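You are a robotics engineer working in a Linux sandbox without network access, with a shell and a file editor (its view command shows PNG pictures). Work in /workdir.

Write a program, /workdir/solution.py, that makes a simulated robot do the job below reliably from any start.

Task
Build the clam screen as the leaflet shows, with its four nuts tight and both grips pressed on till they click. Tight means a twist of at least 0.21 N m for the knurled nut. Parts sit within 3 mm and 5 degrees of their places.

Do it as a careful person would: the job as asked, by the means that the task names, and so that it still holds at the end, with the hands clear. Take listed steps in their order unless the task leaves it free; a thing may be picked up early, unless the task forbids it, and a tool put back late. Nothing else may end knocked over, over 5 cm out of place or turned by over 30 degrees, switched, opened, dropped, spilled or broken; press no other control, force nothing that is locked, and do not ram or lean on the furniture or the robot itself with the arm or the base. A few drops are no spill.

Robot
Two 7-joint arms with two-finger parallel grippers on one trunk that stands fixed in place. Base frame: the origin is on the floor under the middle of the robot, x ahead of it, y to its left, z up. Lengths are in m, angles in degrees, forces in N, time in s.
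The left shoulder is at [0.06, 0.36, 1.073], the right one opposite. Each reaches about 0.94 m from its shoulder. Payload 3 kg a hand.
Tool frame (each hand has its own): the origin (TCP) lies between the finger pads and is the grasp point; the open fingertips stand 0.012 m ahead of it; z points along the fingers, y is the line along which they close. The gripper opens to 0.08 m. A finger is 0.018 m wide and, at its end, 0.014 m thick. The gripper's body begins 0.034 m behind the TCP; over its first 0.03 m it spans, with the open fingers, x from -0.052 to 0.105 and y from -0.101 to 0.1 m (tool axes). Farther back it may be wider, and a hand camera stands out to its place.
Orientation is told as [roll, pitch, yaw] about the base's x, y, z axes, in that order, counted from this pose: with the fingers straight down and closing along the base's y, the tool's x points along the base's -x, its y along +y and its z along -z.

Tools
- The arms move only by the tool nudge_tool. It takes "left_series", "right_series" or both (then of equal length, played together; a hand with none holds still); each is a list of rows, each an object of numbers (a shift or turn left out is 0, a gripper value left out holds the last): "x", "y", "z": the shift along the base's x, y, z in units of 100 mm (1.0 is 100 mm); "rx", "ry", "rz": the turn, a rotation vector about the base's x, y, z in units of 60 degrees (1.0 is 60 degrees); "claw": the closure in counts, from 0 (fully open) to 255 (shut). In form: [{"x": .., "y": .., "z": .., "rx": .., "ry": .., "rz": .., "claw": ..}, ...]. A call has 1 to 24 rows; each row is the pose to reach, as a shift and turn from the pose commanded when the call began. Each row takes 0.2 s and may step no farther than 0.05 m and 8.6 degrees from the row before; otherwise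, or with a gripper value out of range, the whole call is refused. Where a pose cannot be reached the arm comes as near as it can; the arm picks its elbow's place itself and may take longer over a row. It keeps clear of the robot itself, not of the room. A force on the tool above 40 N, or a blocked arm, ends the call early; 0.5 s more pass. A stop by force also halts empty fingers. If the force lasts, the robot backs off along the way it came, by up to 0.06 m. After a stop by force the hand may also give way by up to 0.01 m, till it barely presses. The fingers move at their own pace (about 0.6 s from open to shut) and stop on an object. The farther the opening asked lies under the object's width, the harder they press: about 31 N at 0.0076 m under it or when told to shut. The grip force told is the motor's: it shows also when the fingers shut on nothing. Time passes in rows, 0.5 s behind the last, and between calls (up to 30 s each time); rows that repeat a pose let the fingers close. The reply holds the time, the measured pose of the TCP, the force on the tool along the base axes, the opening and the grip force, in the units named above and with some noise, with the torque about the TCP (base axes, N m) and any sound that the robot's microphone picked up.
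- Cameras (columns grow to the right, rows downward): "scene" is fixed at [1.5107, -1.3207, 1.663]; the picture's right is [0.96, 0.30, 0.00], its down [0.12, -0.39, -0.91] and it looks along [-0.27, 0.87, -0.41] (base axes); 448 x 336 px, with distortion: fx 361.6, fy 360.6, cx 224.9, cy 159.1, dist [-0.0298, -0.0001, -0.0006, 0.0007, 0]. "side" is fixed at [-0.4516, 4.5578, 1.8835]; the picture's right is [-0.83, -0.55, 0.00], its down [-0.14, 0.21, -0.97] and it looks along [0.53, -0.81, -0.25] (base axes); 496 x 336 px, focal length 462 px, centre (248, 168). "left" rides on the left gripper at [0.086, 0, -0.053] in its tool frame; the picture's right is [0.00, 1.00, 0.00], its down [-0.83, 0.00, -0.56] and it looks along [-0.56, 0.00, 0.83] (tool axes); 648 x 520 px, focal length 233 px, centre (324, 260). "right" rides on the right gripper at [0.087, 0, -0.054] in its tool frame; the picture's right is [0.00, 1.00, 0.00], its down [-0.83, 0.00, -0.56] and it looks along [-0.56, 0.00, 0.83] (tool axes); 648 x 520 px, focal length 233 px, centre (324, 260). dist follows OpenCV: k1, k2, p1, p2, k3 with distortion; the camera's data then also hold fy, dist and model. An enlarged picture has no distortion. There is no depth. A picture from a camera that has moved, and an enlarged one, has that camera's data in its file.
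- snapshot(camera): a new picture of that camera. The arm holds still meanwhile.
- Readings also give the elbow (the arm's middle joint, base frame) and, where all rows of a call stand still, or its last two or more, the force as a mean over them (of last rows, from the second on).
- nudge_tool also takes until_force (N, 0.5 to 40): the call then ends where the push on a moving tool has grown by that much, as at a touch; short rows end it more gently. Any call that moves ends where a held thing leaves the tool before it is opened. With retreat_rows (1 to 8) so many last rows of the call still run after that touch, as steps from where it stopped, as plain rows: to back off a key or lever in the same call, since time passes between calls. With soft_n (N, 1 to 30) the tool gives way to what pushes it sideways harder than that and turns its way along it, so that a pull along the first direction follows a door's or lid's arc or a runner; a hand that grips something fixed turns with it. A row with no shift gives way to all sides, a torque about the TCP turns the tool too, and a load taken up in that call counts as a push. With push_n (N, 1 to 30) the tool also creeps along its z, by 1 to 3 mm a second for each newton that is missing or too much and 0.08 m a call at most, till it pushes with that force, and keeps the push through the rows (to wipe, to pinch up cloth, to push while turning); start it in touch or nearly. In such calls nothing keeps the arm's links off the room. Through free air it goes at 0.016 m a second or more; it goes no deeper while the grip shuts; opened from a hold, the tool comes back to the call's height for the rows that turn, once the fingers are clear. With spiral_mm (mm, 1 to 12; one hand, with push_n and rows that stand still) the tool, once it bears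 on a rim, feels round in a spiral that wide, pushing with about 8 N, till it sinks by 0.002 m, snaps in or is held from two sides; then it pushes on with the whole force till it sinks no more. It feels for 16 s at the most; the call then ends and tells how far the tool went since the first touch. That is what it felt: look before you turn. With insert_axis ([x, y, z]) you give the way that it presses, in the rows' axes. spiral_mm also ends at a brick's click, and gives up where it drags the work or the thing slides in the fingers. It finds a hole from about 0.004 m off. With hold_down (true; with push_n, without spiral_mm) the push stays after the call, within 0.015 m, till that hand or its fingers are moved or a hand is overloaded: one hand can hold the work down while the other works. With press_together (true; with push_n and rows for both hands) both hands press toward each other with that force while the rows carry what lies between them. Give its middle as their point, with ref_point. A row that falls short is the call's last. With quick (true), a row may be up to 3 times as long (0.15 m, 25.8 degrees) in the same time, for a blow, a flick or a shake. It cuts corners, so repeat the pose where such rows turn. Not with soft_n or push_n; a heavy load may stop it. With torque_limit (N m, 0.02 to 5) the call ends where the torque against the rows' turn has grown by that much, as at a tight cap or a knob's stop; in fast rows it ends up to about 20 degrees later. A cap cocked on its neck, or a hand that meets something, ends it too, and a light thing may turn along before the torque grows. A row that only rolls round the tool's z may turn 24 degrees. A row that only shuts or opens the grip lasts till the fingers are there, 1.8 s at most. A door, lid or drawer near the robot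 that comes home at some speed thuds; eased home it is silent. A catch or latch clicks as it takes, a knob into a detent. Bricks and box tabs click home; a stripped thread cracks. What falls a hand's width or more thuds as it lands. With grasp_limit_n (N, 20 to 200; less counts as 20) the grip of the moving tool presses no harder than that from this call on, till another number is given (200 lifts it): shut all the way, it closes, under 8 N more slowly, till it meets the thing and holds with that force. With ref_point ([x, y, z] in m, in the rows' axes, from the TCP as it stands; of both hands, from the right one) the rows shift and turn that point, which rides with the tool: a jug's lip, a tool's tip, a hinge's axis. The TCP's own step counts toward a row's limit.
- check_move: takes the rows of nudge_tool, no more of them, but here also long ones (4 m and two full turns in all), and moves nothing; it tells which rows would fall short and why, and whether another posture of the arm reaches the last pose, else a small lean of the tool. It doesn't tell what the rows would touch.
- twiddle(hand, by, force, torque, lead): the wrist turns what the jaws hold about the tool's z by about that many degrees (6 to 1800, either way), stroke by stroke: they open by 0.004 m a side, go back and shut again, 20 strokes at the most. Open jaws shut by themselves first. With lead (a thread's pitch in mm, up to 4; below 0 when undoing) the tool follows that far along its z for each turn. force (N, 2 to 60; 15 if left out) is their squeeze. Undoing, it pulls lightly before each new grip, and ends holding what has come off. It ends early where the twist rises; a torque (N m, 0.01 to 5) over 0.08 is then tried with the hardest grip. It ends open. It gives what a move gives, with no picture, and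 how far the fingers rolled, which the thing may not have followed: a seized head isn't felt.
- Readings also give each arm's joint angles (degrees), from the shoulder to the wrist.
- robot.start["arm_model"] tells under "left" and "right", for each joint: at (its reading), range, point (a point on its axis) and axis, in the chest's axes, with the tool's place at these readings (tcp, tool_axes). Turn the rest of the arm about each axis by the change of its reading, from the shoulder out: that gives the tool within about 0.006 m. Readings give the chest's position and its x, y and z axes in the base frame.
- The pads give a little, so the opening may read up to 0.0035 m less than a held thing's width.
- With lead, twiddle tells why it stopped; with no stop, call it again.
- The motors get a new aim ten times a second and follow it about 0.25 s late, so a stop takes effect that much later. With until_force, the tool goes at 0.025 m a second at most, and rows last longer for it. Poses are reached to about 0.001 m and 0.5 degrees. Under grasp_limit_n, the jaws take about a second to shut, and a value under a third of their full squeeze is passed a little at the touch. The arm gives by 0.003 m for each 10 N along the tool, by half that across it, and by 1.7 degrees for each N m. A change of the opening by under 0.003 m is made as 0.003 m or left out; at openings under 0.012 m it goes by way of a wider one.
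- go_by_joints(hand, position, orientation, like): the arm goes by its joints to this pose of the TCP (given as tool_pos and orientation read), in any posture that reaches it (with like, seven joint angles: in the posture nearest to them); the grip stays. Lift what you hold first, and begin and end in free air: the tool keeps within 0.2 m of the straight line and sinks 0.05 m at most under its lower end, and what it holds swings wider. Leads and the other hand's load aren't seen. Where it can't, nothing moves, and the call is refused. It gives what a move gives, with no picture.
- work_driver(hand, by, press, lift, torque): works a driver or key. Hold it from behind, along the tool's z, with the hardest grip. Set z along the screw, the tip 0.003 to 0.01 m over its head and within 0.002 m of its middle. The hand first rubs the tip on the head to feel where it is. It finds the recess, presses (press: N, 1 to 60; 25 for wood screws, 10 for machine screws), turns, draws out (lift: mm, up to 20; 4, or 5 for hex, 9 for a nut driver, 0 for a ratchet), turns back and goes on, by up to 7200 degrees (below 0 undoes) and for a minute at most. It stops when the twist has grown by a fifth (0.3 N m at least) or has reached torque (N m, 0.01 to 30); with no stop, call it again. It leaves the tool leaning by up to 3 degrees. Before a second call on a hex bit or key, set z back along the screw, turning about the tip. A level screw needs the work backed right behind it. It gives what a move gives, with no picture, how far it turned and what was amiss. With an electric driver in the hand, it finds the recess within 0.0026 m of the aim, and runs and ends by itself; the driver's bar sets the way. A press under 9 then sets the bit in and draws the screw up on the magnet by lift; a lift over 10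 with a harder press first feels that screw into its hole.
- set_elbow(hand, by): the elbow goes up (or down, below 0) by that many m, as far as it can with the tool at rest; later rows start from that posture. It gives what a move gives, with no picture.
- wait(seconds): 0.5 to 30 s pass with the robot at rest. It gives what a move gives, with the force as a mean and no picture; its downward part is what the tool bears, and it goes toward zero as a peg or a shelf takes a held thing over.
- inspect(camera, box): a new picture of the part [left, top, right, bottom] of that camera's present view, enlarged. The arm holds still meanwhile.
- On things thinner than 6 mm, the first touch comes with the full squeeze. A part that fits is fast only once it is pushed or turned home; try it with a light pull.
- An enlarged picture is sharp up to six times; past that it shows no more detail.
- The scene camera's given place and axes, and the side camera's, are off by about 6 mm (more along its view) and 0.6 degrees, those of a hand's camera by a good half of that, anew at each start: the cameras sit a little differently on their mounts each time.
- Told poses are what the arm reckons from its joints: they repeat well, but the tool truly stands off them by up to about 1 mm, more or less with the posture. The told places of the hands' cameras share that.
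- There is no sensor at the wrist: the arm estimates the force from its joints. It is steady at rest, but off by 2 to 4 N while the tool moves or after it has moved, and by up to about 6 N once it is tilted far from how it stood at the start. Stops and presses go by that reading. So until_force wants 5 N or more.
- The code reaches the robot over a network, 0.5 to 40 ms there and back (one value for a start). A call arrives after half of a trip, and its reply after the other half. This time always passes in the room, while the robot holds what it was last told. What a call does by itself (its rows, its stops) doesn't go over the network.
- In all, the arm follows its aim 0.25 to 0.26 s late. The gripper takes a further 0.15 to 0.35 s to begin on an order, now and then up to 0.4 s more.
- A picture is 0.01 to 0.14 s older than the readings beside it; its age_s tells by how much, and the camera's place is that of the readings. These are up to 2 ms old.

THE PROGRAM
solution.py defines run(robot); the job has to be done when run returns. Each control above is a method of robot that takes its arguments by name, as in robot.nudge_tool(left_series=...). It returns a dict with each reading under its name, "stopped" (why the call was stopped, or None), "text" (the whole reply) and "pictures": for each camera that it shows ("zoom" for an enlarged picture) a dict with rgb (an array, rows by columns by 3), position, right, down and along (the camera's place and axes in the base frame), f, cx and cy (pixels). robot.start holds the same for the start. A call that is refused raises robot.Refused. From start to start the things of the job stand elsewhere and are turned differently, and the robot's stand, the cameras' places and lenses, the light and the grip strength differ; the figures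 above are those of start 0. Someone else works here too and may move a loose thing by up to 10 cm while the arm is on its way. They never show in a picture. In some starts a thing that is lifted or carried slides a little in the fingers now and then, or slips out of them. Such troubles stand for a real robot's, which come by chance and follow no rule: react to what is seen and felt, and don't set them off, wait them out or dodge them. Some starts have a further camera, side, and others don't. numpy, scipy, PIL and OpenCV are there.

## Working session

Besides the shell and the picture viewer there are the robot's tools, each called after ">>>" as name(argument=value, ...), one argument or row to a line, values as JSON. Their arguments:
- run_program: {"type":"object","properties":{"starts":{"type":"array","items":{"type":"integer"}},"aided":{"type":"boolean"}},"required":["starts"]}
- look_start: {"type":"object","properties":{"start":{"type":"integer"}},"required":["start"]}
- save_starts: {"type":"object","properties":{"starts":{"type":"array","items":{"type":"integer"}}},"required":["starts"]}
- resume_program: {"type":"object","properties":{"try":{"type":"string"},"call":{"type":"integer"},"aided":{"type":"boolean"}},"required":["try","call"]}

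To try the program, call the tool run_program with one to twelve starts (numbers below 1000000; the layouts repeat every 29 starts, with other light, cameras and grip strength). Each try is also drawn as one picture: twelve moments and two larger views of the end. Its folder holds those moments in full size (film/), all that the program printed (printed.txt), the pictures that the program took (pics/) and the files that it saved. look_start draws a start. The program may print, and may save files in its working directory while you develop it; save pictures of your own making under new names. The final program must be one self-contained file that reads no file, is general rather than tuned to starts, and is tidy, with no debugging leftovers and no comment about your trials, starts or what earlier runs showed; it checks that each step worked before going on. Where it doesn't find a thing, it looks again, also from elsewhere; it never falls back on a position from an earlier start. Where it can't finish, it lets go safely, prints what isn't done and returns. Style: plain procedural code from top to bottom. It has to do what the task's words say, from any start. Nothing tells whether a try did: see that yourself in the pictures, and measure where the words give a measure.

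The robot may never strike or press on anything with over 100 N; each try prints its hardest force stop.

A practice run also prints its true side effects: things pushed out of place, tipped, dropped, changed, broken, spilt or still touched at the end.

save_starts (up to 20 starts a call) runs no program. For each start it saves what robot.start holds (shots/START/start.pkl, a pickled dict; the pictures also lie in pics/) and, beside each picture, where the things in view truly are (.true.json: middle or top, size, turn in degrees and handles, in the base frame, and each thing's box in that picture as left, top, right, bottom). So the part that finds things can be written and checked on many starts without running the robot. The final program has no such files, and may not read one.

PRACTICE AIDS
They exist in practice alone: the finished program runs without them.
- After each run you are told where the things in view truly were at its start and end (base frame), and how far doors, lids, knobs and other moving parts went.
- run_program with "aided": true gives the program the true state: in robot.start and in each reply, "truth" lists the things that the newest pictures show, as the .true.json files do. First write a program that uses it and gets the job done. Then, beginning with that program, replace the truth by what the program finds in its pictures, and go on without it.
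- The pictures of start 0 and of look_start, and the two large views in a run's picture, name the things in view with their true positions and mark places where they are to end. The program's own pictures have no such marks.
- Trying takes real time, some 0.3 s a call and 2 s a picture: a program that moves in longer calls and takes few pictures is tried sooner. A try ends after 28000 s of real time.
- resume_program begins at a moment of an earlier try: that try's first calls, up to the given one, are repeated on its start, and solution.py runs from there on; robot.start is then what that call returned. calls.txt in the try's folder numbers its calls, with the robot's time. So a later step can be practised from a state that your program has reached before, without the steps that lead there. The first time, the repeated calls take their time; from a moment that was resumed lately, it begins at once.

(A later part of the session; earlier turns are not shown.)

```bash
cd /workdir; cat src/70_handle.py
```

```text
# ---------------------------------------------------------------- getting about

def home(hand):
    return np.array([0.45, 0.42 * SIDE[hand], 1.05]), tool(90 * SIDE[hand])


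def load_points(hand):
    """Points of the hand and of what it holds, in the tool's frame."""
    shapes = [BODY[::3], finger_points(0.08)]
    if S['hold'][hand]:
        length, width, height = SIZE[S['hold'][hand]['kind']]
        box = lattice((-length / 2, length / 2), (-width / 2, width / 2), (-height / 2, height / 2), step=0.03)
        shapes.append(placed(S['hold'][hand], box))
    return np.concatenate(shapes)


def route(hand, stations, step):
    poses, start = [], S['aim'][hand]
    for station in stations:
        if np.linalg.norm(station[0] - start[0]) > 1e-4 or not np.allclose(station[1], start[1], atol=1e-3):
            poses += path(hand, start, station, step)
            start = station
    return poses + [stations[-1]]


def travel(hand, point, axes, width=None):
    """Rises clear of the work, crosses over, drawing the arm in where it must, and comes down to the pose."""
    for other in SIDE:
        if other != hand and np.linalg.norm(point - home(hand)[0]) > 0.001:
            park(other)
    shape = load_points(hand)
    tall = ndimage.maximum_filter(S['ground'], 15) > 0.9
    ends = [S['aim'][hand], (np.array(point, float), axes)]
    near_by = np.linalg.norm(ends[0][0] - ends[1][0]) < 0.15 and angle_between(ends[0][1], ends[1][1]) < 15
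    safe = (0.812 if built('grip') else 0.79) + (0.02 if S['hold'][hand] else 0)
    for pull in (0, 0.05, 0.1, 0.15, 0.2):
        inward = [towards(bearing(hand, p)) * (0 if near_by else np.clip(reach_from(hand, p) - 0.76 + 2 * pull, 0, 0.1 + pull))
                  for p, _ in ends]
        gates = [(p - shift, r) for (p, r), shift in zip(ends, inward)]
        swept = np.array([p + shape @ r.T for p, r in path(hand, *gates, 0.02)])
        if not tall[cell_of(swept)].any():
            break
    level = safe + max(-(shape @ r.T)[:, 2].min() for _, r in path(hand, *gates, 1) + ends)
    stations = [(at_height(p, max(p[2], level)), r) for p, r in (ends[0], *gates, ends[1])] + ends[1:]
    stopped = play({hand: route(hand, stations, 0.03 if S['hold'][hand] else 0.045)}, width)['stopped']
    if stopped:
        raise Trouble(stopped)
    settle(hand)


def park(hand):
    """Takes the hand home, by the joints where its posture is in the way."""
    if np.linalg.norm(S['aim'][hand][0] - home(hand)[0]) < 0.01:
        return
    try:
        travel(hand, *home(hand))
    except Trouble:
        if pose(hand)[0][2] < 0.84 or not repose(hand, *home(hand)):
            raise
    if np.abs(postures(hand, [home(hand)])[0][0] - reading(hand, 'joint angles')).max() > 25:
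        repose(hand, *home(hand))


def survey_views(shift=0.):
    views = []
    for hand in sorted(SIDE, key=lambda hand: -np.linalg.norm(S['aim'][hand][0] - home(hand)[0])):
        for y in (0., 0.34):
            travel(hand, (0.63 + shift, (y + shift) * SIDE[hand], 1.03 - shift / 2), tool(0, 28), 0.08)
            views.append(look(hand))
    return views


def calibrate(hand, marks):
    """Finds how the hand's camera sits on its mount from the holes of the nuts, seen from all round."""
    sign = SIDE[hand]
    plans = []
    for mark in sorted(marks, key=lambda mark: np.linalg.norm(marks - mark, axis=1).sum()):
        poses = []
        for side, pitch, roll, pixel in ((20, 42, 0, (324, 280)), (20, 0, 0, (324, 110)), (60, 0, 25, (450, 260)),
                                         (100, 0, -25, (200, 260)), (130, 30, 0, (324, 130)), (180, -25, 0, (324, 280)),
                                         (180, 0, 0, (324, 110)), (240, 0, 0, (324, 280))):
            axes = tool(bearing(hand, mark) + side * sign, pitch, roll * sign)
            point = eye_pose(mark, axes, 0.1, pixel)[0]
            ray = eye_pose(mark, axes, 1.1, pixel)[0] - point
            poses.append((point + ray * max(0.06, (0.84 - point[2]) / ray[2]), axes))
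        plans.append([p for p, slack in zip(poses, postures(hand, poses)[1]) if slack > 5 and p[0][0] < 0.82])
    sights = []
    for point, axes in max(plans, key=len):
        travel(hand, point, axes)
        view = look(hand)
        for i, mark in enumerate(marks):
            if in_sight(view, mark + lattice((-0.02, 0.02), (-0.02, 0.02), (0, 0), step=0.02)[None]).all():
                found = hole_at(view, mark, 0.014)
                if found is not None and np.linalg.norm(found - view['eye']) < 0.35:
                    sights.append((view, i, project(view, found), np.linalg.norm(found - view['eye']) / view['f']))

    def misses(x):
        places = marks + np.c_[x[7:].reshape(-1, 2), np.zeros(len(marks))]
        seen = [(project(mounted(view, x), places[i]) - pixel) * scale / 0.0003 for view, i, pixel, scale in sights]
        return np.concatenate(seen + [x / np.r_[[0.005] * 3, [0.01] * 3, 0.002, [0.02] * (len(x) - 7)]])

    result = least_squares(misses, np.zeros(7 + 2 * len(marks)), loss='soft_l1', x_scale=1e-3)
    doubt = np.sqrt(np.diag(np.linalg.inv(result.jac.T @ result.jac)))
    e = np.hypot(*result.fun[:2 * len(sights)].reshape(-1, 2).T) * 0.3  #D
    note('cal', hand, [len(p) for p in plans], len(sights), (result.x[:3] * 1000).round(1), np.degrees(result.x[3:6]).round(2), 'dz %.1f' % (result.x[6] * 1000), 'res %.2f %.2f' % (np.median(e), e.max()), 'sd', (doubt[:7] * 1000).round(1))  #D
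    S['mount'][hand], S['sag'][hand] = result.x[:6], result.x[6]
    S['aim'][hand] = pose(hand)


# ---------------------------------------------------------------- taking and setting down

def close_views(hand, part, point, axes):
    """Pictures from beside and from straight above a grasp, where the hand then stays; first one straight down on a fallen nut."""
    above = point + UP * 0.085
    aside = unit(at_height(axes[:, 1], 0)) * 0.07
    behind = above - at_height(axes[:, 2], 0) * 0.06
    poses = [(min(behind + aside, behind - aside, key=lambda p: reach_from(hand, p)), axes), (above, axes)]
    if part['kind'] in FALLEN:
        poses.insert(0, eye_pose(part['at'], tool(bearing(hand, point) + 20 * SIDE[hand], 35), 0.2))
    views = []
    for spot in poses:
        travel(hand, *spot, 0.08)
        views.append(look(hand))
    return views


def refit(views, part):
    """The part as close views show it; one that is about at the table's height rests on it."""
    if part['kind'] in TILT:
        part = fit_lie(views, part, 0.03 if part['kind'] in FALLEN else 0.012, 0)
    if part['kind'] in FALLEN:
        return part
    if part['kind'] in ('blue', 'tipped'):
        found = fit_notched(views, part, 0.007)
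    elif part['kind'] == 'grip':
        found = fit_grip(views, part, 0.006)
    else:
        found = fit(views, part, 0.007, (0.003, 0.1) if part['kind'] == 'nut' else (0.02, 5))
    rest = {'nut': 0.729, 'grip': 0.732, 'tipped': 0.731}.get(found['kind'], 0)
    if abs(found['at'][2] - rest) < 0.004:
        found = fit(views, dict(found, at=at_height(found['at'], rest)), 0.003, (0.00002, 0.1))
    if part['kind'] != 'nut' or views[-1]['tool'][1][2, 2] > -0.95:
        return resting(found)
    hole = hole_at(views[-1], found['at'] + UP * 0.009, 0.003)
    return dict(found, seen=found['seen'] * (found['miss'] < 0.8)) if hole is None else dict(found, at=hole - UP * 0.009)


def take(hand, part, hold):
    """Looks closely at a loose part, grips it and checks the grip; False if it lies otherwise than planned."""
    found = refit(close_views(hand, part, *tool_pose(part, hold)), part)
    note('take', hand, brief(part), '->', brief(found), errors(found), 'hold', hold['at'], hold['opening'], hold['cost'])  #D
    if found['seen'] < 0.45:
        S['tried'].append((hand, *tool_pose(part, hold)))
        raise Trouble('a %s is not where it was seen' % NAME[part['kind']])
    planned, planned_axes = tool_pose(part, hold)
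    part.update(found)
    point, axes = tool_pose(part, hold)
    if part['kind'] != hold['kind'] or np.linalg.norm(point - planned) > 0.012 or angle_between(axes, planned_axes) > 9:
        return False
    S['tried'].append((hand, point, axes))
    move(hand, point + UP * 0.03, axes, hold['opening'], step=0.015)
    move(hand, point, step=0.005, until_force=9)
    S['loose'] = [other for other in S['loose'] if other is not part]
    S['hold'][hand] = levelled(hold)
    S['origin'][hand] = carried(hand)
    set_jaws(hand, 0)
    show(hand, 'gripped')  #D
    check_hold(hand)
    return True


def check_hold(hand):
    if abs(reading(hand, 'gripper_width') + 0.001 - S['hold'][hand]['width']) > 0.004:
        raise Trouble('the fingers do not hold the %s' % NAME[S['hold'][hand]['kind']])


def lift(hand):
    move(hand, S['aim'][hand][0] + UP * 0.02, step=0.005)
    check_hold(hand)


def let_go(hand, play_room):
    set_jaws(hand, min(reading(hand, 'gripper_width') + 0.001 + play_room, 0.08))
    S['hold'][hand] = None
    move(hand, S['aim'][hand][0] + UP * 0.04, step=0.02)


def carry(hand, goal):
    """Carries what the hand holds to a free place and lowers it there."""
    point, axes = tool_pose(goal, S['hold'][hand])
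    travel(hand, point + UP * 0.035, axes)
    if reading(hand, 'gripper_width') < 0.002:
        raise Trouble('the %s has left the fingers' % NAME[goal['kind']])
    advance(hand, point + UP * 0.0005, step=0.004, until_force=7)
    show(hand, 'set')  #D


def set_down(hand, goal):
    carry(hand, goal)
    S['loose'].append(goal.get('after', goal))
    let_go(hand, 0.012)


def stand_up(strip):
    """Lays a tipped strip across the frame, rolled so far that it sinks onto its base as the fingers open."""
    goals = []
    for sign in (1, -1):
        flat = S['frame']['axes'] @ spin(90 - 90 * sign)
        edge, axes = placed(S['frame'], (0, 0.062 * sign, 0.01)), flat @ turn([math.radians(42), 0, 0])
        goals.append(dict(kind='tipped', at=edge + axes @ (0, 0.008, 0.011), axes=axes,
                          after=dict(kind='blue', at=edge + flat @ (0, -0.011, 0.008), axes=flat)))
    top = heights(things(but=strip))
    cost, hold, goal, hand = min([(*best_way(hand, ways_to_take(hand, strip, False), goals, top), hand) for hand in SIDE],
                                 key=lambda plan: plan[0])
    if not np.isfinite(cost):
        raise Trouble('a notched strip cannot be stood up')
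    note('standup', cost, hand, brief(goal), hold['at'])  #D
    if take(hand, strip, hold):
        lift(hand)
        S['tried'].append((hand, *tool_pose(goal, hold)))
        carry(hand, goal)
        look(hand)  #D
        for width in (0.025, 0.04, 0.06):
            set_jaws(hand, width)
        S['hold'][hand] = None
        look(hand)  #D
        move(hand, S['aim'][hand][0] - S['aim'][hand][1][:, 2] * 0.05, step=0.01)
        S['loose'].append(goal['after'])


def shift_part(part, users, keep_out):
    """Moves a small part to a free spot, handy for the first of the arms `users` that it can; False if there is no way."""
    top = heights(things(but=part))
    for user in users:
        goals = shift_goals(part, user, top, keep_out)
        plans = [(*best_way(hand, ways_to_take(hand, part, False)[:30:3], goals, top), hand) for hand in SIDE
                 if reach_from(hand, part['at']) < 0.89]
        cost, hold, goal, hand = min(plans, key=lambda plan: plan[0], default=(np.inf,) * 4)
        if np.isfinite(cost):
            note('shift', user, cost, brief(goal), goal['after']['kind'])  #D
            if take(hand, part, hold):
                lift(hand)
                set_down(hand, goal)
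            return True
    return False


def drag_frame(first, last, grips):
    """Takes a post of the frame in each hand and slides it from one place to the other."""
    for hand in SIDE:
        park(hand)
    starts = {hand: (ends[0], axes) for hand, (ends, axes) in grips.items()}
    together({hand: (point + UP * 0.1, axes) for hand, (point, axes) in starts.items()}, 0.04, 0.08)
    frame = fit([look(hand) for hand in SIDE], S['frame'], 0.006, rims=frame_rims())
    note('drag', brief(S['frame']), brief(frame), last)  #D
    if frame['seen'] < 0.35 or apart(frame, S['frame']) > 0.006:
        raise Trouble('the frame is not where it was seen')
    posts = {hand: (point - S['frame']['at']) @ S['frame']['axes'] for hand, (point, _) in starts.items()}
    first = np.r_[frame['at'][:2], first[2] + wrap(heading(frame['axes'][:, 0]) - first[2])]

    def poses_at(place, rise):
        frame = make_frame(place, rise)
        return {hand: (placed(frame, posts[hand]), starts[hand][1]) for hand in SIDE}

    together(poses_at(first, 0.04), 0.015, 0.026)
    together(poses_at(first, 0), 0.005, until_force=10)
    play({hand: [S['aim'][hand]] * 4 for hand in SIDE}, 0)
    for hand in SIDE: show(hand, 'post')  #D
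    if not all(0.002 < reading(hand, 'gripper_width') < 0.011 for hand in SIDE):
        raise Trouble('the fingers missed a post of the frame')
    count = 3 + int((np.hypot(*(last - first)[:2]) + 0.003 * abs(last[2] - first[2])) / 0.009)
    way = [poses_at(first, 0.004)] * 2 + [poses_at(place, 0.004) for place in np.linspace(first, last, count)]
    way += [poses_at(last, 0.002), poses_at(last, 0)]
    stopped = play({hand: [poses[hand] for poses in way] for hand in SIDE})['stopped']
    for hand in SIDE: show(hand, 'dragged')  #D
    if stopped:
        raise Trouble(stopped)
    play({hand: [S['aim'][hand]] * 4 for hand in SIDE}, 0.026)
    together(poses_at(last, 0.1), 0.03)
    S['frame'] = make_frame(last)
    S['frame'] = fit([look(hand) for hand in SIDE], S['frame'], 0.008, rims=frame_rims())
    note('dragged', brief(S['frame']))  #D
    together({hand: home(hand) for hand in SIDE}, 0.045)


def together(goals, step, width=None, **options):
    series = {hand: path(hand, S['aim'][hand], goal, step) for hand, goal in goals.items()}
    count = max(map(len, series.values())) + 1
    stopped = play({hand: poses + poses[-1:] * (count - len(poses)) for hand, poses in series.items()}, width, **options)['stopped']
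    if stopped:
        raise Trouble(stopped)


def bring_frame():
    """Slides the frame to where the arms can work on it, clearing its way first; tells whether anything was moved."""
    for count in range(12):
        start = place_of(S['frame'])
        way = plan_slide() if stretch(start[None])[0] > 0.775 else None
        if way is None:
            return count > 0
        swept = np.any([footprint(make_frame(place), 0.012) for place in way], 0)
        in_way = [part for part in filter(movable, S['loose']) if (footprint(part, 0) & swept).any()]
        if in_way:
            in_way.sort(key=lambda part: -part['at'][1])
            part = next((part for part in in_way if any(ways_to_take(hand, part, False) for hand in SIDE)), in_way[0])
            middle = np.median([other['at'][1] for other in loose(part['kind'])])
            users = ['left', 'right'] if part['at'][1] > middle else ['right', 'left']
            part['stuck'] = not shift_part(part, users, ndimage.binary_dilation(swept, iterations=3))
            continue
        for last in way[:3:-4]:
            grips = abs(last[2] - start[2]) < 50 and plan_drag(start, last)
            if grips:
                drag_frame(start, last, grips)
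                break
        else:
            raise Trouble('the hands cannot get at the frame')
    return True
```

```bash
cd /workdir; cat src/50_find.py; cat dev.py
```

```text
# ---------------------------------------------------------------- finding the parts

def find_nuts(views, on_table):
    brass = chart(views, 0.731, 'brass')
    spots = matches(brass, brass, lambda a, b: (np.hypot(a, b) < 0.012, np.abs(np.hypot(a, b) - 0.021) < 0.003),
                    0.025, 12, 0.35, on_table)
    spots = [spot for i, spot in enumerate(spots) if all(math.dist(spot[:2], other[:2]) > 0.02 for other in spots[:i])]
    return [fit(views, make_part('nut', x, y, 0.729, 0), 0.006, (0.003, 0.1)) for x, y, _, _ in spots]


def nut_shape(tilt):
    """A nut's disc and collar, each as the points of its two rims, about the nut's middle."""
    circle = np.array([towards(a) for a in range(0, 360, 20)])
    pieces = [np.r_[circle * radius + UP * low, circle * radius + UP * high]
              for radius, low, high in ((0.0135, -0.003, 0.009), (0.0065, -0.009, -0.003))]
    return np.array(pieces) @ turn([0, math.radians(tilt), 0]).T


def rest_height(kind, tipped=0):
    """How high the middle of a small part lies over the table; a nut may be tipped back by some degrees."""
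    return -nut_shape(TILT[kind] - tipped)[..., 2].min() if kind in TILT else SIZE[kind][2] / 2


def fit_lie(views, nut, span, bias):
    """Of the ways in which a nut can lie, on the table or on other things, the one that best fills its silhouettes.

    `bias` is the share by which another way must do better than upright on the table.
    """
    ticks = np.arange(-span - 0.03, span + 0.0301, 0.001)
    lies = [(kind, nut['axes'] @ spin(yaw)) for kind in TILT for yaw in (range(0, 360, 8) if TILT[kind] % 180 else (0,))]
    shapes = {kind: nut_shape(TILT[kind]) for kind in TILT}
    evidence = [layer(view, ('brass',)) - (1 - layer(view, ('brass',))) * (1 - 0.7 * layer(view, ('steel', 'blue', 'red')))
                for view in views]
    found = []
    for level in TABLE + np.array([0, 0.012, 0.02, 0.028, 0.038, 0.045]):
        plane = at_height(nut['at'], level + 0.01) + np.stack(np.broadcast_arrays(ticks[:, None], ticks[None], 0.), -1)
        weights = [(in_sight(view, plane) / (view['eye'][2] - level - 0.01) ** 2).astype(np.float32) for view in views]
        brass = [sample(view, image, plane) * weight for view, image, weight in zip(views, evidence, weights)]
        for kind, axes in lies[int(level > TABLE):]:
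            part = dict(kind=kind, at=at_height(nut['at'], level - shapes[kind][..., 2].min()), axes=axes)
            masks = np.zeros((len(views), 61, 61), np.float32)
            for view, mask in zip(views, masks):
                for piece in on_plane(view, project(view, placed(part, shapes[kind])), level + 0.01) - nut['at']:
                    cv2.fillConvexPoly(mask, cv2.convexHull(np.rint(piece[:, 1::-1] * 16000 + 480).astype(np.int32)), 1, shift=4)
            score = sum(cv2.matchTemplate(image, mask, cv2.TM_CCORR) for image, mask in zip(brass, masks))
            i, j = np.unravel_index(score.argmax(), score.shape)
            area = sum((weight[i:i + 61, j:j + 61] * mask).sum() for weight, mask in zip(weights, masks))
            part.update(at=at_height(plane[i + 30, j + 30], part['at'][2]), seen=float(score.max() / (area + 1)))
            found.append((score.max() * (1 - bias * (kind != 'nut') - 0.03 * (level > TABLE)), part))
    best = max(f[0] for f in found)  #D
    note('lie', {k: '%.3f' % (max(f[0] for f in found if f[1]['kind'] == k) / best) for k in TILT})  #D
    return max(found, key=lambda entry: entry[0])[1]


def fit_grip(views, grip, span):
    """Fits a grip both ways round and keeps the better one."""
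    both = [fit(views, dict(grip, axes=grip['axes'] @ spin(yaw)), span, (0.0005, 0.5)) for yaw in (0, 180)]
    both[0]['other'], both[1]['other'] = both[1]['miss'], both[0]['miss']  #D
    return min(both, key=lambda part: part['miss'])


def find_grips(views, on_table):
    black = chart(views, 0.732, 'black') * np.where(on_table, 1, 0.5).astype(np.float32)
    solid = np.maximum(black, chart(views, 0.74, 'red', 'blue') * on_table)
    spots = matches(black, solid, oblong(0.058, 0.02, 0.012, True), 0.048, 4, 0.45, on_table)
    return [dict(fit_grip(views, make_part('grip', x, y, 0.732, yaw), 0.005), score=score) for x, y, yaw, score in spots]


def misfit(views, strip):
    """Share of a notched strip's silhouette in which the views disagree with it."""
    edges = np.r_[-0.148, [0.033 * i + d for i in range(-3, 4) for d in (-0.005, 0.005)], 0.148]
    boxes = [[(u, v, z) for u in ends for v in (-0.011, 0.011) for z in (-0.008, 0 if i % 2 else 0.008)]
             for i, ends in enumerate(zip(edges, edges[1:]))]
    boxes = placed(strip, np.array(boxes) @ turn([math.pi / 2 * (strip['kind'] == 'tipped'), 0, 0]))
    probes = placed(strip, lattice((-0.12, 0.12), (-0.025, 0.025), (0, 0), step=0.0007))[None, ::3]
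    wrong, count = 0, 1
    for view in views:
        shape = np.zeros(view['rgb'].shape[:2], np.uint8)
        for box in np.clip(project(view, boxes) - 0.5, -2e3, 2e3):
            cv2.fillConvexPoly(shape, cv2.convexHull(np.rint(box * 16).astype(np.int32)), 1, shift=4)
        inner, outer = (sample(view, f(shape, None), probes) > 0 for f in (cv2.erode, cv2.dilate))
        blue, visible = sample(view, layer(view, ('blue',)), probes) > 0.5, in_sight(view, probes)
        wrong += (visible & np.where(blue, ~outer, inner)).sum()
        count += (visible & outer).sum()
    return wrong / count


def fit_notched(views, strip, span):
    """Fits a notched strip upright and on either side, and keeps the best."""
    fits = [fit(views, dict(strip, kind=kind, axes=strip['axes'] @ spin(yaw)), span, (0.02, 5))
            for kind, yaw in (('blue', 0), ('tipped', 0), ('tipped', 180))]
    note('lie', ['%.3f %.2f' % (misfit(views, part), part['seen']) for part in fits])  #D
    return min(fits, key=lambda part: misfit(views, part) + 0.003 * (part['kind'] == 'tipped'))


def find_strips(views, on_table, kind):
    image = chart(views, 0.738, kind) * on_table
    spots = matches(image, image, oblong(0.296, 0.018, 0.012), 0.162, 2, 0.4, on_table)
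    strips = [fit(views, make_part(kind, x, y, 0.736, yaw), 0.012, (0.02, 5)) for x, y, yaw, _ in spots]
    return [fit_notched(views, strip, 0.005) for strip in strips] if kind == 'blue' else strips


def find_bars(views, on_table):
    steel = chart(views, 0.738, 'steel') * (1 - cv2.dilate(chart(views, 0.738, 'blue'), disc(0.008)))
    thin = steel - cv2.morphologyEx(steel, cv2.MORPH_OPEN, disc(0.009))
    spots = matches(thin, thin, oblong(0.19, 0.008, 0.008), 0.105, 9, 0.42, on_table)
    return [fit(views, make_part('bar', x, y, 0.738, yaw), 0.008, (0.02, 5)) for x, y, yaw, _ in spots]


def built(*kinds):
    """The seats that hold their part."""
    return [seat for seat in S['seats'] if seat['filled'] and seat['kind'] in (kinds or NEEDED)]


def loose(*kinds):
    return [part for part in S['loose'] if part['kind'] in kinds]


def frame_rims():
    """Outline of the frame, with the topmost strip in place of a long side that is covered."""
    rim = rim_of('frame')
    rims = []
    for v in (-0.085, 0.085):
        for seat in [seat for seat in built('blue', 'red') if seat['at'][1] * v > 0][-1:]:
            rims.append((rim_of(seat['kind']) + [0, v, 0, 0, seat['at'][2], seat['at'][2]], (seat['kind'],)))
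            rim = rim[(rim[:, 3] == 0) | (rim[:, 1] * v < 0)]
    return rims + [(rim, ('steel',))]


def find_frame(views):
    image = chart(views, 0.74, 'steel', 'blue', 'red')
    for x, y, yaw, _ in matches(image, image, ring, 0.2, 1, 0.3, S['top'] > 0.03):
        before = heading(S['frame']['axes'][:, 0]) if 'frame' in S else 90
        frame = fit(views, make_frame((x, y, before + wrap(yaw - before, 180))), 0.008, rims=frame_rims())
        if frame['seen'] > 0.4:
            return frame
    raise Trouble('the frame is not in sight')


def on_frame(seat, frame=None):
    frame = frame or S['frame']
    return dict(seat, at=placed(frame, seat['at']), axes=frame['axes'] @ seat['axes'])


def footprint(part, margin):
    local = np.abs((GRID - at_height(part['at'], 0)) @ spin(heading(part['axes'][:, 0])))
    return (local[..., 0] < SIZE[part['kind']][0] / 2 + margin) & (local[..., 1] < SIZE[part['kind']][1] / 2 + margin)


def is_seated(views, seat):
    """Whether the views show a strip or bar in its seat."""
    goal = on_frame(seat)
    found = fit(views, goal, 0.005, (0.001, 0.5))
    aside = np.abs((corners(found) - corners(goal)) @ goal['axes'][:, 1]).max()
    note('seated', seat['kind'], len(views), '%.2f %.1f' % (found['seen'], aside * 1000))  #D
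    return found['seen'] > 0.35 and aside < 0.005


def resting(part):
    """The part, raised where it would reach into the table."""
    return dict(part, at=at_height(part['at'], max(part['at'][2], TABLE + SIZE[part['kind']][2] / 2 - 0.0005)))


def next_seat():
    return next((seat for seat in S['seats'] if not (seat['filled'] and seat['fast'])), None)


def without(views, seats):
    return [dict(view, hidden=[corners(on_frame(seat)) for seat in seats]) for view in views]


def find_loose(views, kind):
    on_table = S['top'] > 0
    if kind == 'bar':
        return find_bars(without(views, built('bar')), S['top'] > 0.025)
    if kind == 'nut':
        views = without(views, built('nut'))
        nuts = [fit_lie(views, nut, 0.02, 0.03) for nut in find_nuts(views, on_table | on_table.any(1)[:, None])]
        return [dict(nut, score=on_table[cell_of(nut['at'])]) for nut in nuts]
    if kind == 'grip':
        return find_grips(without(views, built()), on_table)
    return find_strips(without(views, built(kind)), on_table, kind)


def take_stock(views):
    """Finds the frame, the loose parts and what else stands on the table."""
    S['frame'] = find_frame(views)
    seat = next_seat()
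    if seat and seat['kind'] in ('blue', 'bar', 'red'):
        seat['filled'] = is_seated(views, seat)
    S['loose'] = []
    for kind in NEEDED:
        missing = NEEDED[kind] - len(built(kind))
        kept = []
        for part in sorted(find_loose(views, kind) if missing else [], key=lambda part: -part['seen'] - part.get('score', 0)):
            if part['seen'] > 0.35 and all(np.linalg.norm(part['at'] - other['at']) > 0.012 for other in kept):
                kept.append(resting(part))
        S['loose'] += kept[:missing]
    views = without(views, built())
    racks = chart(views, 0.73, 'black') * (S['top'] > 0.006) > 0.5
    for part in [S['frame']] + loose('grip'):
        racks &= ~footprint(part, 0.006)
    bare = chart(views, TABLE, 'table', 'red', 'blue', 'black')
    behind = (GRID[..., 0] > 0.85) & (S['top'] > 0).any(0)
    tall = cv2.morphologyEx(((bare < 0.5) & behind).astype(np.uint8), cv2.MORPH_OPEN, disc(0.025)) > 0
    S['ground'] = np.where(tall & ~footprint(S['frame'], 0.01), 0.95, np.where(ndimage.binary_opening(racks), 0.732, TABLE))
    note('stock', brief(S['frame']), ''.join(part['kind'][:2] + ' ' for part in S['loose']), [errors(part) for part in S['loose']])  #D


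import pickle,sys,traceback
_LOGF=open('log.txt','w'); _VIEWS=[]; _T={'truth':[],'n':0}
np.set_printoptions(precision=4,suppress=True,linewidth=250)
_NAME={'leaning':'knurled nut','on edge':'knurled nut','upturned':'knurled nut','tipped':'notched strip','frame':'screen frame','blue':'notched strip','red':'clamp strip','bar':'screen bar','nut':'knurled nut','grip':'hand grip'}
def note(*a):
    _LOGF.write('[%d c%d %.0fs] '%(len(_VIEWS),_T['n'],S['reading']['time_s'])+' '.join('%.4g'%x if isinstance(x,float) else str(x) for x in a)+'\n'); _LOGF.flush()
def watch(name,r):
    _T['n']+=1
    if name=='snapshot': _T['truth']=r.get('truth') or []
    for l in r['text'].splitlines():
        if l.startswith('heard') or 'left the' in l or 'slip' in l: note('!!',name,l[:200])
def where():
    return ' < '.join(f.name for f in traceback.extract_tb(sys.exc_info()[2])[:0:-1])
def errors(p):
    c=[t for t in _T['truth'] if t['name']==_NAME[p['kind']]]
    if not c: return '-'
    t=min(c,key=lambda t:np.linalg.norm(t['centre']-p['at']));e=(np.array(t['centre'])-p['at'])*1000
    if p['kind']=='frame': e[2]=0
    if np.abs(e).max()>40: return 'X'
    dy=wrap(t['yaw']+(90 if p['kind']=='bar' else 0)-heading(p['axes'][:,0]),180)
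    return 'E%.0f,%.0f,%.0f'%tuple(e)+('' if p['kind']=='nut' else ' y%.0f'%dy)+' t%d'%t['tilt']
def extra(r):
    std=('time_s','left_','right_','chest','left joints','right joints','truth','stopped')
    return ' | '.join(l for l in r['text'].split('\n') if not l.startswith(std))[:260]
def show(h,tag=''):
    r=S['reading']; d=(pose(h)[0]-S['aim'][h][0])*1000
    note(tag,h[0],pose(h)[0],'off',d.round(1),'F',r[h+'_contact_force'],'T',r[h+'_wrist_torque'],'w',r[h+'_gripper_width'],r[h+'_grasp_force'],(r['stopped'] or '')[:90],extra(r))
def brief(p):
    return '%s %s y%.2f t%.1f%s'%(p['kind'],p['at'],heading(p['axes'][:,0]),np.degrees(np.arcsin(np.clip(p['axes'][2,0],-1,1))),' seen %.2f miss %.2f'%(p['seen'],p.get('miss',0)) if 'seen' in p else '')+(' other %.2f'%p['other'] if 'other' in p else '')
def keep(v):
    v={k:x for k,x in v.items() if k not in('layers','rgb')}|{'png':cv2.imencode('.png',v['rgb'],[cv2.IMWRITE_PNG_COMPRESSION,1])[1],'truth':_T['truth'],'held':S['hold'][v['hand']],'frame':S.get('frame'),'filled':[s['filled'] for s in S['seats']]}
    _VIEWS.append(v)
def dump(name='state'):
    pickle.dump({k:v for k,v in S.items() if k!='robot'},open(name+'.pkl','wb'))
def checkpoint(name):
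    note('CHECKPOINT',name); dump(name)
def restore(robot,path):
    S.update(pickle.load(open(path,'rb'))); S['robot']=robot; S['reading']=robot.start if 'left_tool_pos' in robot.start else S['reading']
def guarded(f):
    def run(robot):
        try: f(robot)
        except Exception: note(traceback.format_exc()); print(traceback.format_exc()[-300:])
        finally: note('END'); dump(); pickle.dump(_VIEWS,open('views.pkl','wb'))
    return run
def print(*a):
    if not str(a[0]).startswith('Looking'): sys.stdout.write(' '.join(map(str,a))[:int(400 if 'Error' in str(a[0]) else 60)]+'\n')
```

```bash
cd /workdir; cat src/20_see.py src/30_chart.py src/40_fit.py; cat sg.sh lg.py; cat e5.py
```

```text
# ---------------------------------------------------------------- cameras

EYE = np.array([0.0865, 0, -0.0535])
CAMERA = np.array([[0, -0.8267, -0.5627], [1, 0, 0], [0, -0.5627, 0.8267]])


def mounted(view, error=None):
    """The view with its camera's pose: that of the tool, put right by the mount's shift and turn and by the arm's sag."""
    error = np.r_[S['mount'][view['hand']], S['sag'][view['hand']]] if error is None else error
    point, axes = view['told'][0] - UP * error[6], view['told'][1]
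    return dict(view, tool=(point, axes), eye=point + axes @ (EYE + error[:3]), axes=axes @ CAMERA @ turn(error[3:6]), layers={})


def project(view, points):
    local = (points - view['eye']) @ view['axes']
    return local[..., :2] / np.maximum(local[..., 2:], 1e-3) * view['f'] + [view['cx'], view['cy']]


def on_plane(view, pixels, z):
    flat = (np.asarray(pixels, float) - [view['cx'], view['cy']]) / view['f']
    ray = np.concatenate([flat, np.ones_like(flat[..., :1])], -1) @ view['axes'].T
    return view['eye'] + ray * (z - view['eye'][2]) / np.minimum(ray[..., 2:], -1e-6)


def sample(view, image, points):
    pixels = (project(view, points) - 0.5).astype(np.float32)
    return cv2.remap(image, pixels[..., 0], pixels[..., 1], cv2.INTER_LINEAR, borderMode=cv2.BORDER_REPLICATE)


def look(hand):
    picture = act('snapshot', camera=hand)['pictures'][hand]
    view = mounted(dict(picture, hand=hand, told=(reading(hand, 'tool_pos'), pose(hand)[1]), width=float(reading(hand, 'gripper_width'))))
    keep(view)  #D
    return view


def eye_pose(point, axes, distance, pixel=(324, 260)):
    """TCP pose that shows a point at the given pixel and distance."""
    ray = CAMERA @ unit(np.array([pixel[0] - 324, pixel[1] - 260, 233.]))
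    return point - axes @ (EYE + ray * distance), axes


def hole_at(view, guess, span, radius=0.0037):
    """Middle of the dark hole within `span` of the guess, on the guess's level, or None."""
    ticks = np.arange(-span - 0.008, span + 0.0081, 0.00025)
    grid = guess + np.stack(np.broadcast_arrays(ticks[:, None], ticks[None], 0.), -1)
    image = view['rgb'].max(2).astype(np.float32)
    patch = sample(view, image, grid)
    reach = np.hypot(*np.mgrid[-28:29, -28:29]) * 0.00025
    core, rim = (cv2.filter2D(patch, -1, k / k.sum()) for k in
                 (reach < radius - 0.0003, (reach > radius + 0.0007) & (reach < 0.007)))
    depth = (1 - core / np.maximum(rim, 1))[32:-32, 32:-32]
    if depth.max() < 0.3:
        return None
    middle = grid[32:-32, 32:-32].reshape(-1, 3)[depth.argmax()]
    spokes = np.array([towards(a) for a in np.arange(32) * 11.25])
    radii, each = np.arange(0.001, 0.0071, 0.0001), np.arange(32)
    terms = np.c_[spokes[:, :2], np.ones(32)]
    for _ in range(3):
        profile = sample(view, image, middle + spokes[:, None] * radii[:, None])
        level = (np.median(profile[:, -12:], axis=1) + np.percentile(profile[:, :15], 30)) / 2
        dark = profile < level[:, None]
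        good = dark.any(1) & ~dark[:, -1]
        if good.sum() < 20:
            return None
        last = np.minimum(len(radii) - 1 - dark[:, ::-1].argmax(1), len(radii) - 2)
        rise = np.maximum(profile[each, last + 1] - profile[each, last], 1e-3)
        edge, weight = radii[last] + 0.0001 * (level - profile[each, last]) / rise, good * 1.
        for _ in range(4):
            circle = np.linalg.lstsq(terms * weight[:, None], edge * weight, rcond=None)[0]
            miss = edge - terms @ circle
            weight = good / np.sqrt(1 + (miss / 0.0002) ** 4)
        middle = middle + [circle[0], circle[1], 0]
    return middle if abs(circle[2] - radius + 0.0002) < 0.0009 and np.median(np.abs(miss)) < 0.0003 else None


# ---------------------------------------------------------------- colours and the chart of the table

CELL = 0.002
GRID = np.stack(np.meshgrid(np.arange(0.44, 1.06, CELL), np.arange(-0.84, 0.76, CELL), [0.], indexing='ij'), -1)[:, :, 0]


def cell_of(points):
    index = np.rint((np.asarray(points)[..., :2] - GRID[0, 0, :2]) / CELL).astype(int)
    return np.clip(index[..., 0], 0, GRID.shape[0] - 1), np.clip(index[..., 1], 0, GRID.shape[1] - 1)


def raw_tones(rgb):
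    red, green, blue = np.log(rgb.astype(np.float32) + 4).transpose(2, 0, 1)
    return np.stack([red - green, blue - (red + green) / 2, (red + green + blue) / 3], -1)


def learn_table(view):
    """Notes the table's own colour as this camera shows it."""
    tones = sample(view, raw_tones(view['rgb']), GRID[80:250:2, 170:-150:2] + UP * TABLE).reshape(-1, 3)
    usual = np.median(tones, 0)
    for _ in range(3):
        usual = np.median(tones[np.abs(tones - usual)[:, :2].max(1) < 0.06], 0)
    S['usual'][view['hand']] = usual


def in_sight(view, points):
    """Which points lie in the picture and aren't hidden by the hand or by the view's `hidden` shapes."""
    origin, axes = view['tool']
    free = np.zeros(view['rgb'].shape[:2], np.uint8)
    free[2:-2, 2:-2] = 1
    half = view['width'] / 2
    shapes = [[(x, sign * (half + y), z) for x in (-0.013, 0.013) for y, z in
               ((-0.004, 0.017), (0.017, 0.017), (-0.004, -0.02), (0.034, -0.036), (0.004, -0.036))] for sign in (1, -1)]
    shapes.append([(x, y, z) for x in (-0.06, 0.033) for y in (-0.11, 0.11) for z in (-0.029, -0.05)])
    for shape in [origin + np.array(shape) @ axes.T for shape in shapes] + view.get('hidden', []):
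        outline = project(view, shape)
        cv2.fillConvexPoly(free, cv2.convexHull(np.clip(outline, -2e4, 2e4).astype(np.int32)), 0)
    return (sample(view, free, points) > 0) & ((points - view['eye']) @ view['axes'][:, 2] > 0.01)


def ramp(value, low, high):
    return np.clip((value - low) / (high - low), 0, 1)


def paint(tone, name):
    """How much the tones look like a material, from 0 to 1."""
    red, cool, light = tone[..., 0], tone[..., 1], tone[..., 2]
    if name == 'red':
        return ramp(red, 0.45, 0.8)
    if name == 'blue':
        return ramp(cool - 0.5 * red, 0.45, 0.8)
    if name == 'brass':
        return ramp(-cool - 0.8 * np.maximum(red - 0.15, 0), 0.15, 0.4)
    plain = ramp(np.abs(red), 0.35, 0.2)
    if name == 'black':
        return ramp(-light, 0.6, 0.9) * plain * ramp(cool, -0.1, 0.0)
    if name == 'dark':
        return plain * (ramp(-light, 0.2, 1.4) + ramp(cool, -0.02, 0.25) * ramp(-light, 0.3, 0.6)) * 0.6
    if name == 'steel':
        return ramp(cool, 0.02, 0.1) * ramp(cool - 0.5 * red, 0.65, 0.5) * plain * ramp(light, -1.0, -0.65)
    return ramp(np.hypot(red, cool), 0.09, 0.05) * ramp(light, -1.0, -0.7)


def chart(views, z, *materials):
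    """Where the materials show on the level z, each cell taken mostly from the steepest view."""
    points = GRID + UP * z
    total, weights = 0, 1e-9
    for view in views:
        weight = in_sight(view, points) * unit(view['eye'] - points)[..., 2] ** 20
        total = total + sample(view, layer(view, materials), points) * weight
        weights = weights + weight
    return (total / weights).astype(np.float32)


def layer(view, materials):
    if materials not in view['layers']:
        tone = raw_tones(view['rgb']) - S['usual'][view['hand']]
        view['layers'][materials] = np.max([paint(tone, name) for name in materials], 0)
    return view['layers'][materials]


def table_top(views):
    """Distance of each cell from the table's rim, zero off the table."""
    labels, _ = ndimage.label(ndimage.binary_opening(chart(views, TABLE, 'table') > 0.5, iterations=3))
    large = np.isin(labels, 1 + np.flatnonzero(np.bincount(labels[:, 210:-190].ravel())[1:] > 3000))
    hull = cv2.convexHull(cv2.findNonZero(large.astype(np.uint8)))
    return ndimage.distance_transform_edt(cv2.fillConvexPoly(np.zeros(large.shape, np.uint8), hull, 1)) * CELL


def matches(image, around, shape, radius, count, least, allowed):
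    """Places (x, y, yaw, score) where `image` fills a shape and `around` leaves the zones round it empty.

    shape(along, across) gives the zones, the filled one first, from the distances to its middle.
    """
    size = int(radius / CELL) + 1
    x, y = np.mgrid[-size:size + 1, -size:size + 1] * CELL
    rows, columns = np.nonzero(image > 0.5)
    found = []
    if not len(rows):
        return found
    window = np.s_[max(0, rows.min() - size):rows.max() + size, max(0, columns.min() - size):columns.max() + size]
    best, angles = np.full(image[window].shape, -1.), np.zeros(image[window].shape)
    for yaw in np.arange(0, 180, 180 / size):
        cos, sin, _ = towards(yaw)
        zones = shape(np.abs(x * cos + y * sin), np.abs(y * cos - x * sin))
        means = [cv2.filter2D(source[window], -1, zone / zone.sum(), borderType=cv2.BORDER_CONSTANT)
                 for source, zone in zip((image, around, around), zones)]
        score = means[0] - np.max(means[1:], 0)
        angles[score > best] = yaw
        best = np.maximum(best, score)
    best[~allowed[window]] = -1
    while len(found) < count and best.max() > least:
        cell = np.unravel_index(best.argmax(), best.shape)
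        found.append((*GRID[window][cell][:2], angles[cell], best[cell]))
        along, across, _ = np.abs((GRID[window] - GRID[window][cell]) @ spin(angles[cell])).transpose(2, 0, 1)
        same_way = np.abs(wrap(angles - angles[cell], 180)) < 20
        best[shape(along / 1.6, across / 1.6)[0] & same_way | shape(along * 1.5, across)[0]] = -1
    return found


def oblong(length, width, gap, ends=False):
    def zones(along, across):
        along, across = along - length / 2, across - width / 2
        core, beyond = (along < 0) & (across < 0), np.maximum(along, across) < gap
        if ends:
            return core, beyond & (across > 0.002) & (along < 0), beyond & (along > 0.003) & (across < 0)
        return core, beyond & ~core
    return zones


def ring(along, across):
    off = np.abs(np.maximum(along - 0.138, across - 0.085))
    return off < 0.01, (off > 0.013) & (off < 0.025)


def disc(radius):
    size = int(radius / CELL)
    return (np.hypot(*np.mgrid[-size:size + 1, -size:size + 1]) * CELL <= radius).astype(np.uint8)


# ---------------------------------------------------------------- fitting outlines

def make_part(kind, x, y, z, yaw):
    return dict(kind=kind, at=np.array([x, y, z]), axes=spin(yaw))


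def make_frame(place, rise=0.):
    return make_part('frame', *place[:2], TABLE + 0.01 + rise, place[2])


def place_of(part):
    return np.r_[part['at'][:2], heading(part['axes'][:, 0])]


def placed(part, points):
    return part['at'] + np.asarray(points) @ part['axes'].T


def corners(part):
    return placed(part, (np.indices((2, 2, 2)).reshape(3, -1).T - 0.5) * SIZE[part['kind']])


def apart(one, other):
    """How far two places of a part differ, at its ends."""
    ends = np.array([[1, 0, 0], [-1, 0, 0]]) * SIZE[one['kind']][0] / 2 * (one['kind'] != 'nut')
    return np.linalg.norm(placed(one, ends) - placed(other, ends), axis=1).max()


def rim_of(kind):
    """Points on a part's outline: x, y, the outward direction, and the outline's lowest and highest z."""
    length, width, height = SIZE[kind]
    if kind == 'grip':
        return None
    if kind == 'nut':
        return np.array([[*towards(a)[:2] * 0.0135, *towards(a)[:2], -0.003, 0.009] for a in range(0, 360, 15)])
    if kind == 'frame':
        rows = [(u, 0.085 + s * 0.0115, 0, s) for u in np.arange(0.008, 0.121, 0.016) for s in (1, -1)]
        rows += [(0.138 + s * 0.0115, v, s, 0) for v in np.arange(0.012, 0.065, 0.01) for s in (1, -1)]
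        levels = 0.009, 0.009
    elif kind == 'bar':
        rows = [(u, 0.005, 0, 1) for u in np.arange(0.004, 0.07, 0.008)] + [(0.0955, 0.0007, 1, 0)]
        levels = 0.0024, 0.0024
    else:
        along = [0.0165 + 0.033 * i + 0.004 * k for i in range(3) for k in range(-2, 3)] + list(np.arange(0.108, 0.145, 0.005))
        rows = [(u, width / 2, 0, 1) for u in along] + [(length / 2, v, 1, 0) for v in (0.002, 0.007)]
        levels = -height / 2 + 0.002 * (kind == 'red'), height / 2
    return np.array([(a * x, b * y, a * nx, b * ny, *levels) for x, y, nx, ny in rows for a in (1, -1) for b in (1, -1)])


def strip_rims(kind):
    """A strip's outline with its two holes, for close views."""
    top = SIZE[kind][2] / 2
    holes = [(*(towards(a)[:2] * 0.0035 + (u, 0)), *-towards(a)[:2], top, top) for u in (-0.135, 0.135) for a in range(0, 360, 30)]
    return [(np.concatenate([rim_of(kind), holes]), (kind,))]


def flat_outline(rim, eye):
    """Points of a rim as they bound the part from the eye, with the outline's direction and the outward one."""
    facing = ((eye[:2] - rim[:, :2]) * rim[:, 2:4]).sum(1) > 0
    outward = rim[:, 2:5] * [1, 1, 0]
    return np.c_[rim[:, :2], np.where(facing, rim[:, 4], rim[:, 5])], np.cross(UP, outward), outward


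def grip_outline(eye):
    """The same for a grip, which is round."""
    axis, near = np.array([1., 0, 0]), unit(eye * [0, 1, 1])
    side = np.cross(axis, near)
    rows = []
    for u in np.arange(-0.024, 0.028, 0.004):
        radius = np.interp(u, (-0.026, -0.015, 0.003), (0.0125, 0.0125, 0.011))
        cos = min(radius / (eye @ near), 1)
        for outward in (near * cos + sign * side * math.sqrt(1 - cos ** 2) for sign in (1, -1)):
            rows.append((axis * u + outward * radius, axis, outward))
    for sign, circles in ((1, [(0.03, 0.011)]), (-1, [(-0.03, 0.0085), (-0.026, 0.0125)])):
        for offset in np.linspace(-0.006, 0.006, 5):
            points = [axis * u + side * offset + near * half * math.sqrt(radius ** 2 - offset ** 2)
                      for u, radius in circles for half in (1, -1)]
            point = max(points, key=lambda p: sign * unit(p - eye)[0])
            rows.append((point, unit(np.cross(axis, point)), axis * sign))
    return np.array(rows).transpose(1, 0, 2)


def edge_marks(view, image, part, rim, span):
    """The picture's edges near the outline: outline points, edge points, normals of their sight planes, grain."""
    eye = (view['eye'] - part['at']) @ part['axes']
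    local, tangent, outward = grip_outline(eye) if rim is None else flat_outline(rim, eye)
    points, tangent, outward = placed(part, local), tangent @ part['axes'].T, outward @ part['axes'].T
    normal = unit(np.cross(tangent, points - view['eye']))
    normal *= np.sign((normal * outward).sum(1))[:, None]
    grain = np.abs((points - view['eye']) @ view['axes'][:, 2]) / view['f']
    offsets = np.linspace(-1, 1, 61) * (span + 4 * grain[:, None])
    probes = points[:, None] + normal[:, None] * offsets[..., None]
    shift = (tangent * np.minimum(3 * grain, 0.002)[:, None])[:, None]
    profile = np.mean([sample(view, image, probes + shift * d) for d in np.linspace(-1, 1, 5)], 0)
    drop = ndimage.gaussian_filter1d(-np.gradient(profile, axis=1), 2, axis=1)
    best = (drop * (1 - 0.3 * np.linspace(-1, 1, 61) ** 2))[:, 5:-5].argmax(1) + 5
    near = np.abs(offsets - np.take_along_axis(offsets, best[:, None], 1)) < np.maximum(2.5 * grain, span / 5)[:, None]
    mass = np.maximum(drop, 0) * near
    edge = (mass * offsets).sum(1) / (mass.sum(1) + 1e-6)
    visible = in_sight(view, probes[:, ::10]).all(1)
    return local[visible], (points + normal * edge[:, None])[visible], normal[visible], grain[visible], mass.sum(1)[visible]


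def fit(views, part, span, loose=(0.0005, 0.2), rims=None, drift=0.02):
    """The part moved onto its outline in the views, with the share of the outline that was seen.

    `loose` tells how far its height (m) and its tilt (degrees) may be off, `drift` how far its place.
    """
    rims = rims or [(rim_of(part['kind']), (MATERIAL[part['kind']],))]
    layers = [(view, layer(view, materials), rim) for view in views for rim, materials in rims]
    doubt = np.array([drift, drift, loose[0], 1e-4, math.radians(loose[1]), 1e-4 if part['kind'] == 'nut' else 10 * drift, 2e-4])
    total = np.zeros(7)
    for reach in (span, span, span / 2, 0.0015, 0.0015):
        marks = [edge_marks(view, image, part, rim, reach) for view, image, rim in layers]
        local, edge, normal, grain, mass = (np.concatenate(column) for column in zip(*marks))
        if len(local) < 6:
            return dict(part, seen=0., miss=1., doubt=doubt)
        gap = ((edge - placed(part, local)) * normal).sum(1)
        normal = normal @ part['axes']
        terms = np.c_[normal, np.cross(local, normal), grain / 0.001]
        noise = 0.00015 + 0.4 * grain + 0.0003 * np.abs(normal[:, 2])
        trust = ramp(mass, 0.2, 0.5) / noise ** 2
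        step = np.zeros(7)
        for scale in np.geomspace(reach + 0.001, 0.0003, 8):
            weight = trust / (1 + ((gap - terms @ step) / (scale + noise)) ** 2) ** 2
            matrix = terms.T @ (terms * weight[:, None]) + np.diag(doubt ** -2)
            step = np.linalg.solve(matrix, terms.T @ (gap * weight) - np.r_[total[:6], 0] / doubt ** 2)
        total += step
        part = dict(part, at=placed(part, step[:3]), axes=part['axes'] @ turn(step[3:6]))
    miss = np.abs(gap - terms @ step) / noise
    return dict(part, seen=float(np.mean((miss < 2) & (mass > 0.3))), miss=float(np.mean(np.minimum(miss, 2) ** 2)),
                doubt=np.sqrt(np.diag(np.linalg.inv(matrix))))


#!/bin/bash
# sg.sh run from to [width]: log lines between two view counts
awk -v a=$2 -v b=$3 '{n=substr($1,2)+0; if($1~/^\[/ && n>=a && n<=b && $4!="CHECKPOINT") print}' /workdir/runs/$1/log.txt | sed 's/ s\]/]/; s/head pan.*//; s/  */ /g' | cut -c1-${4:-230}
import sys,re,glob
def story(f,limit=900):
    out=[];kind=''
    for l in open(f):
        m=re.match(r'\[(\d+) c(\d+) (\d+)s\] (.*)',l)
        if not m: 
            if 'Error' in l: out.append('EXC:'+l.strip()[:80])
            continue
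        v,c,t,x=m.groups();w=x.split()
        if w[0]=='plan': out.append('|%s%s@%s'%(w[2][0].upper(),w[3][:2],v))
        elif w[0]=='shift': out.append('|sh@'+v)
        elif w[0]=='down': out.append('' if abs(float(w[1]))<3 else w[1])
        elif w[0]=='standup': out.append('|UP@'+v)
        elif w[0]=='drag': out.append('|DRAG')
        elif w[0]=='drawn': out.append('drawn')
        elif w[0]=='twiddle': out.append('tw')
        elif w[0]=='twists': out.append('T')
        elif w[0] in('touch','pressed'): out.append(w[0][0]+w[1])
        elif w[0]=='TROUBLE': out.append('<<%s@%s c%s>>'%(' '.join(w[1:])[:44],v,c))
        elif w[0]=='!!': out.append('!'+' '.join(w[2:]).replace('stopped in row','')[:38]+'!')
        elif w[0]=='END': out.append('END %ss'%t)
    return ' '.join(out)[:limit]
if __name__=='__main__':
    lim=int(sys.argv[2]) if len(sys.argv)>2 else 900
    for f in sorted(glob.glob('/workdir/runs/%s*/log.txt'%sys.argv[1]),key=lambda f:int(f.split('start')[1].split('/')[0])):
        print(f.split('start')[1].split('/')[0],story(f,lim))
run=guarded(run)
```

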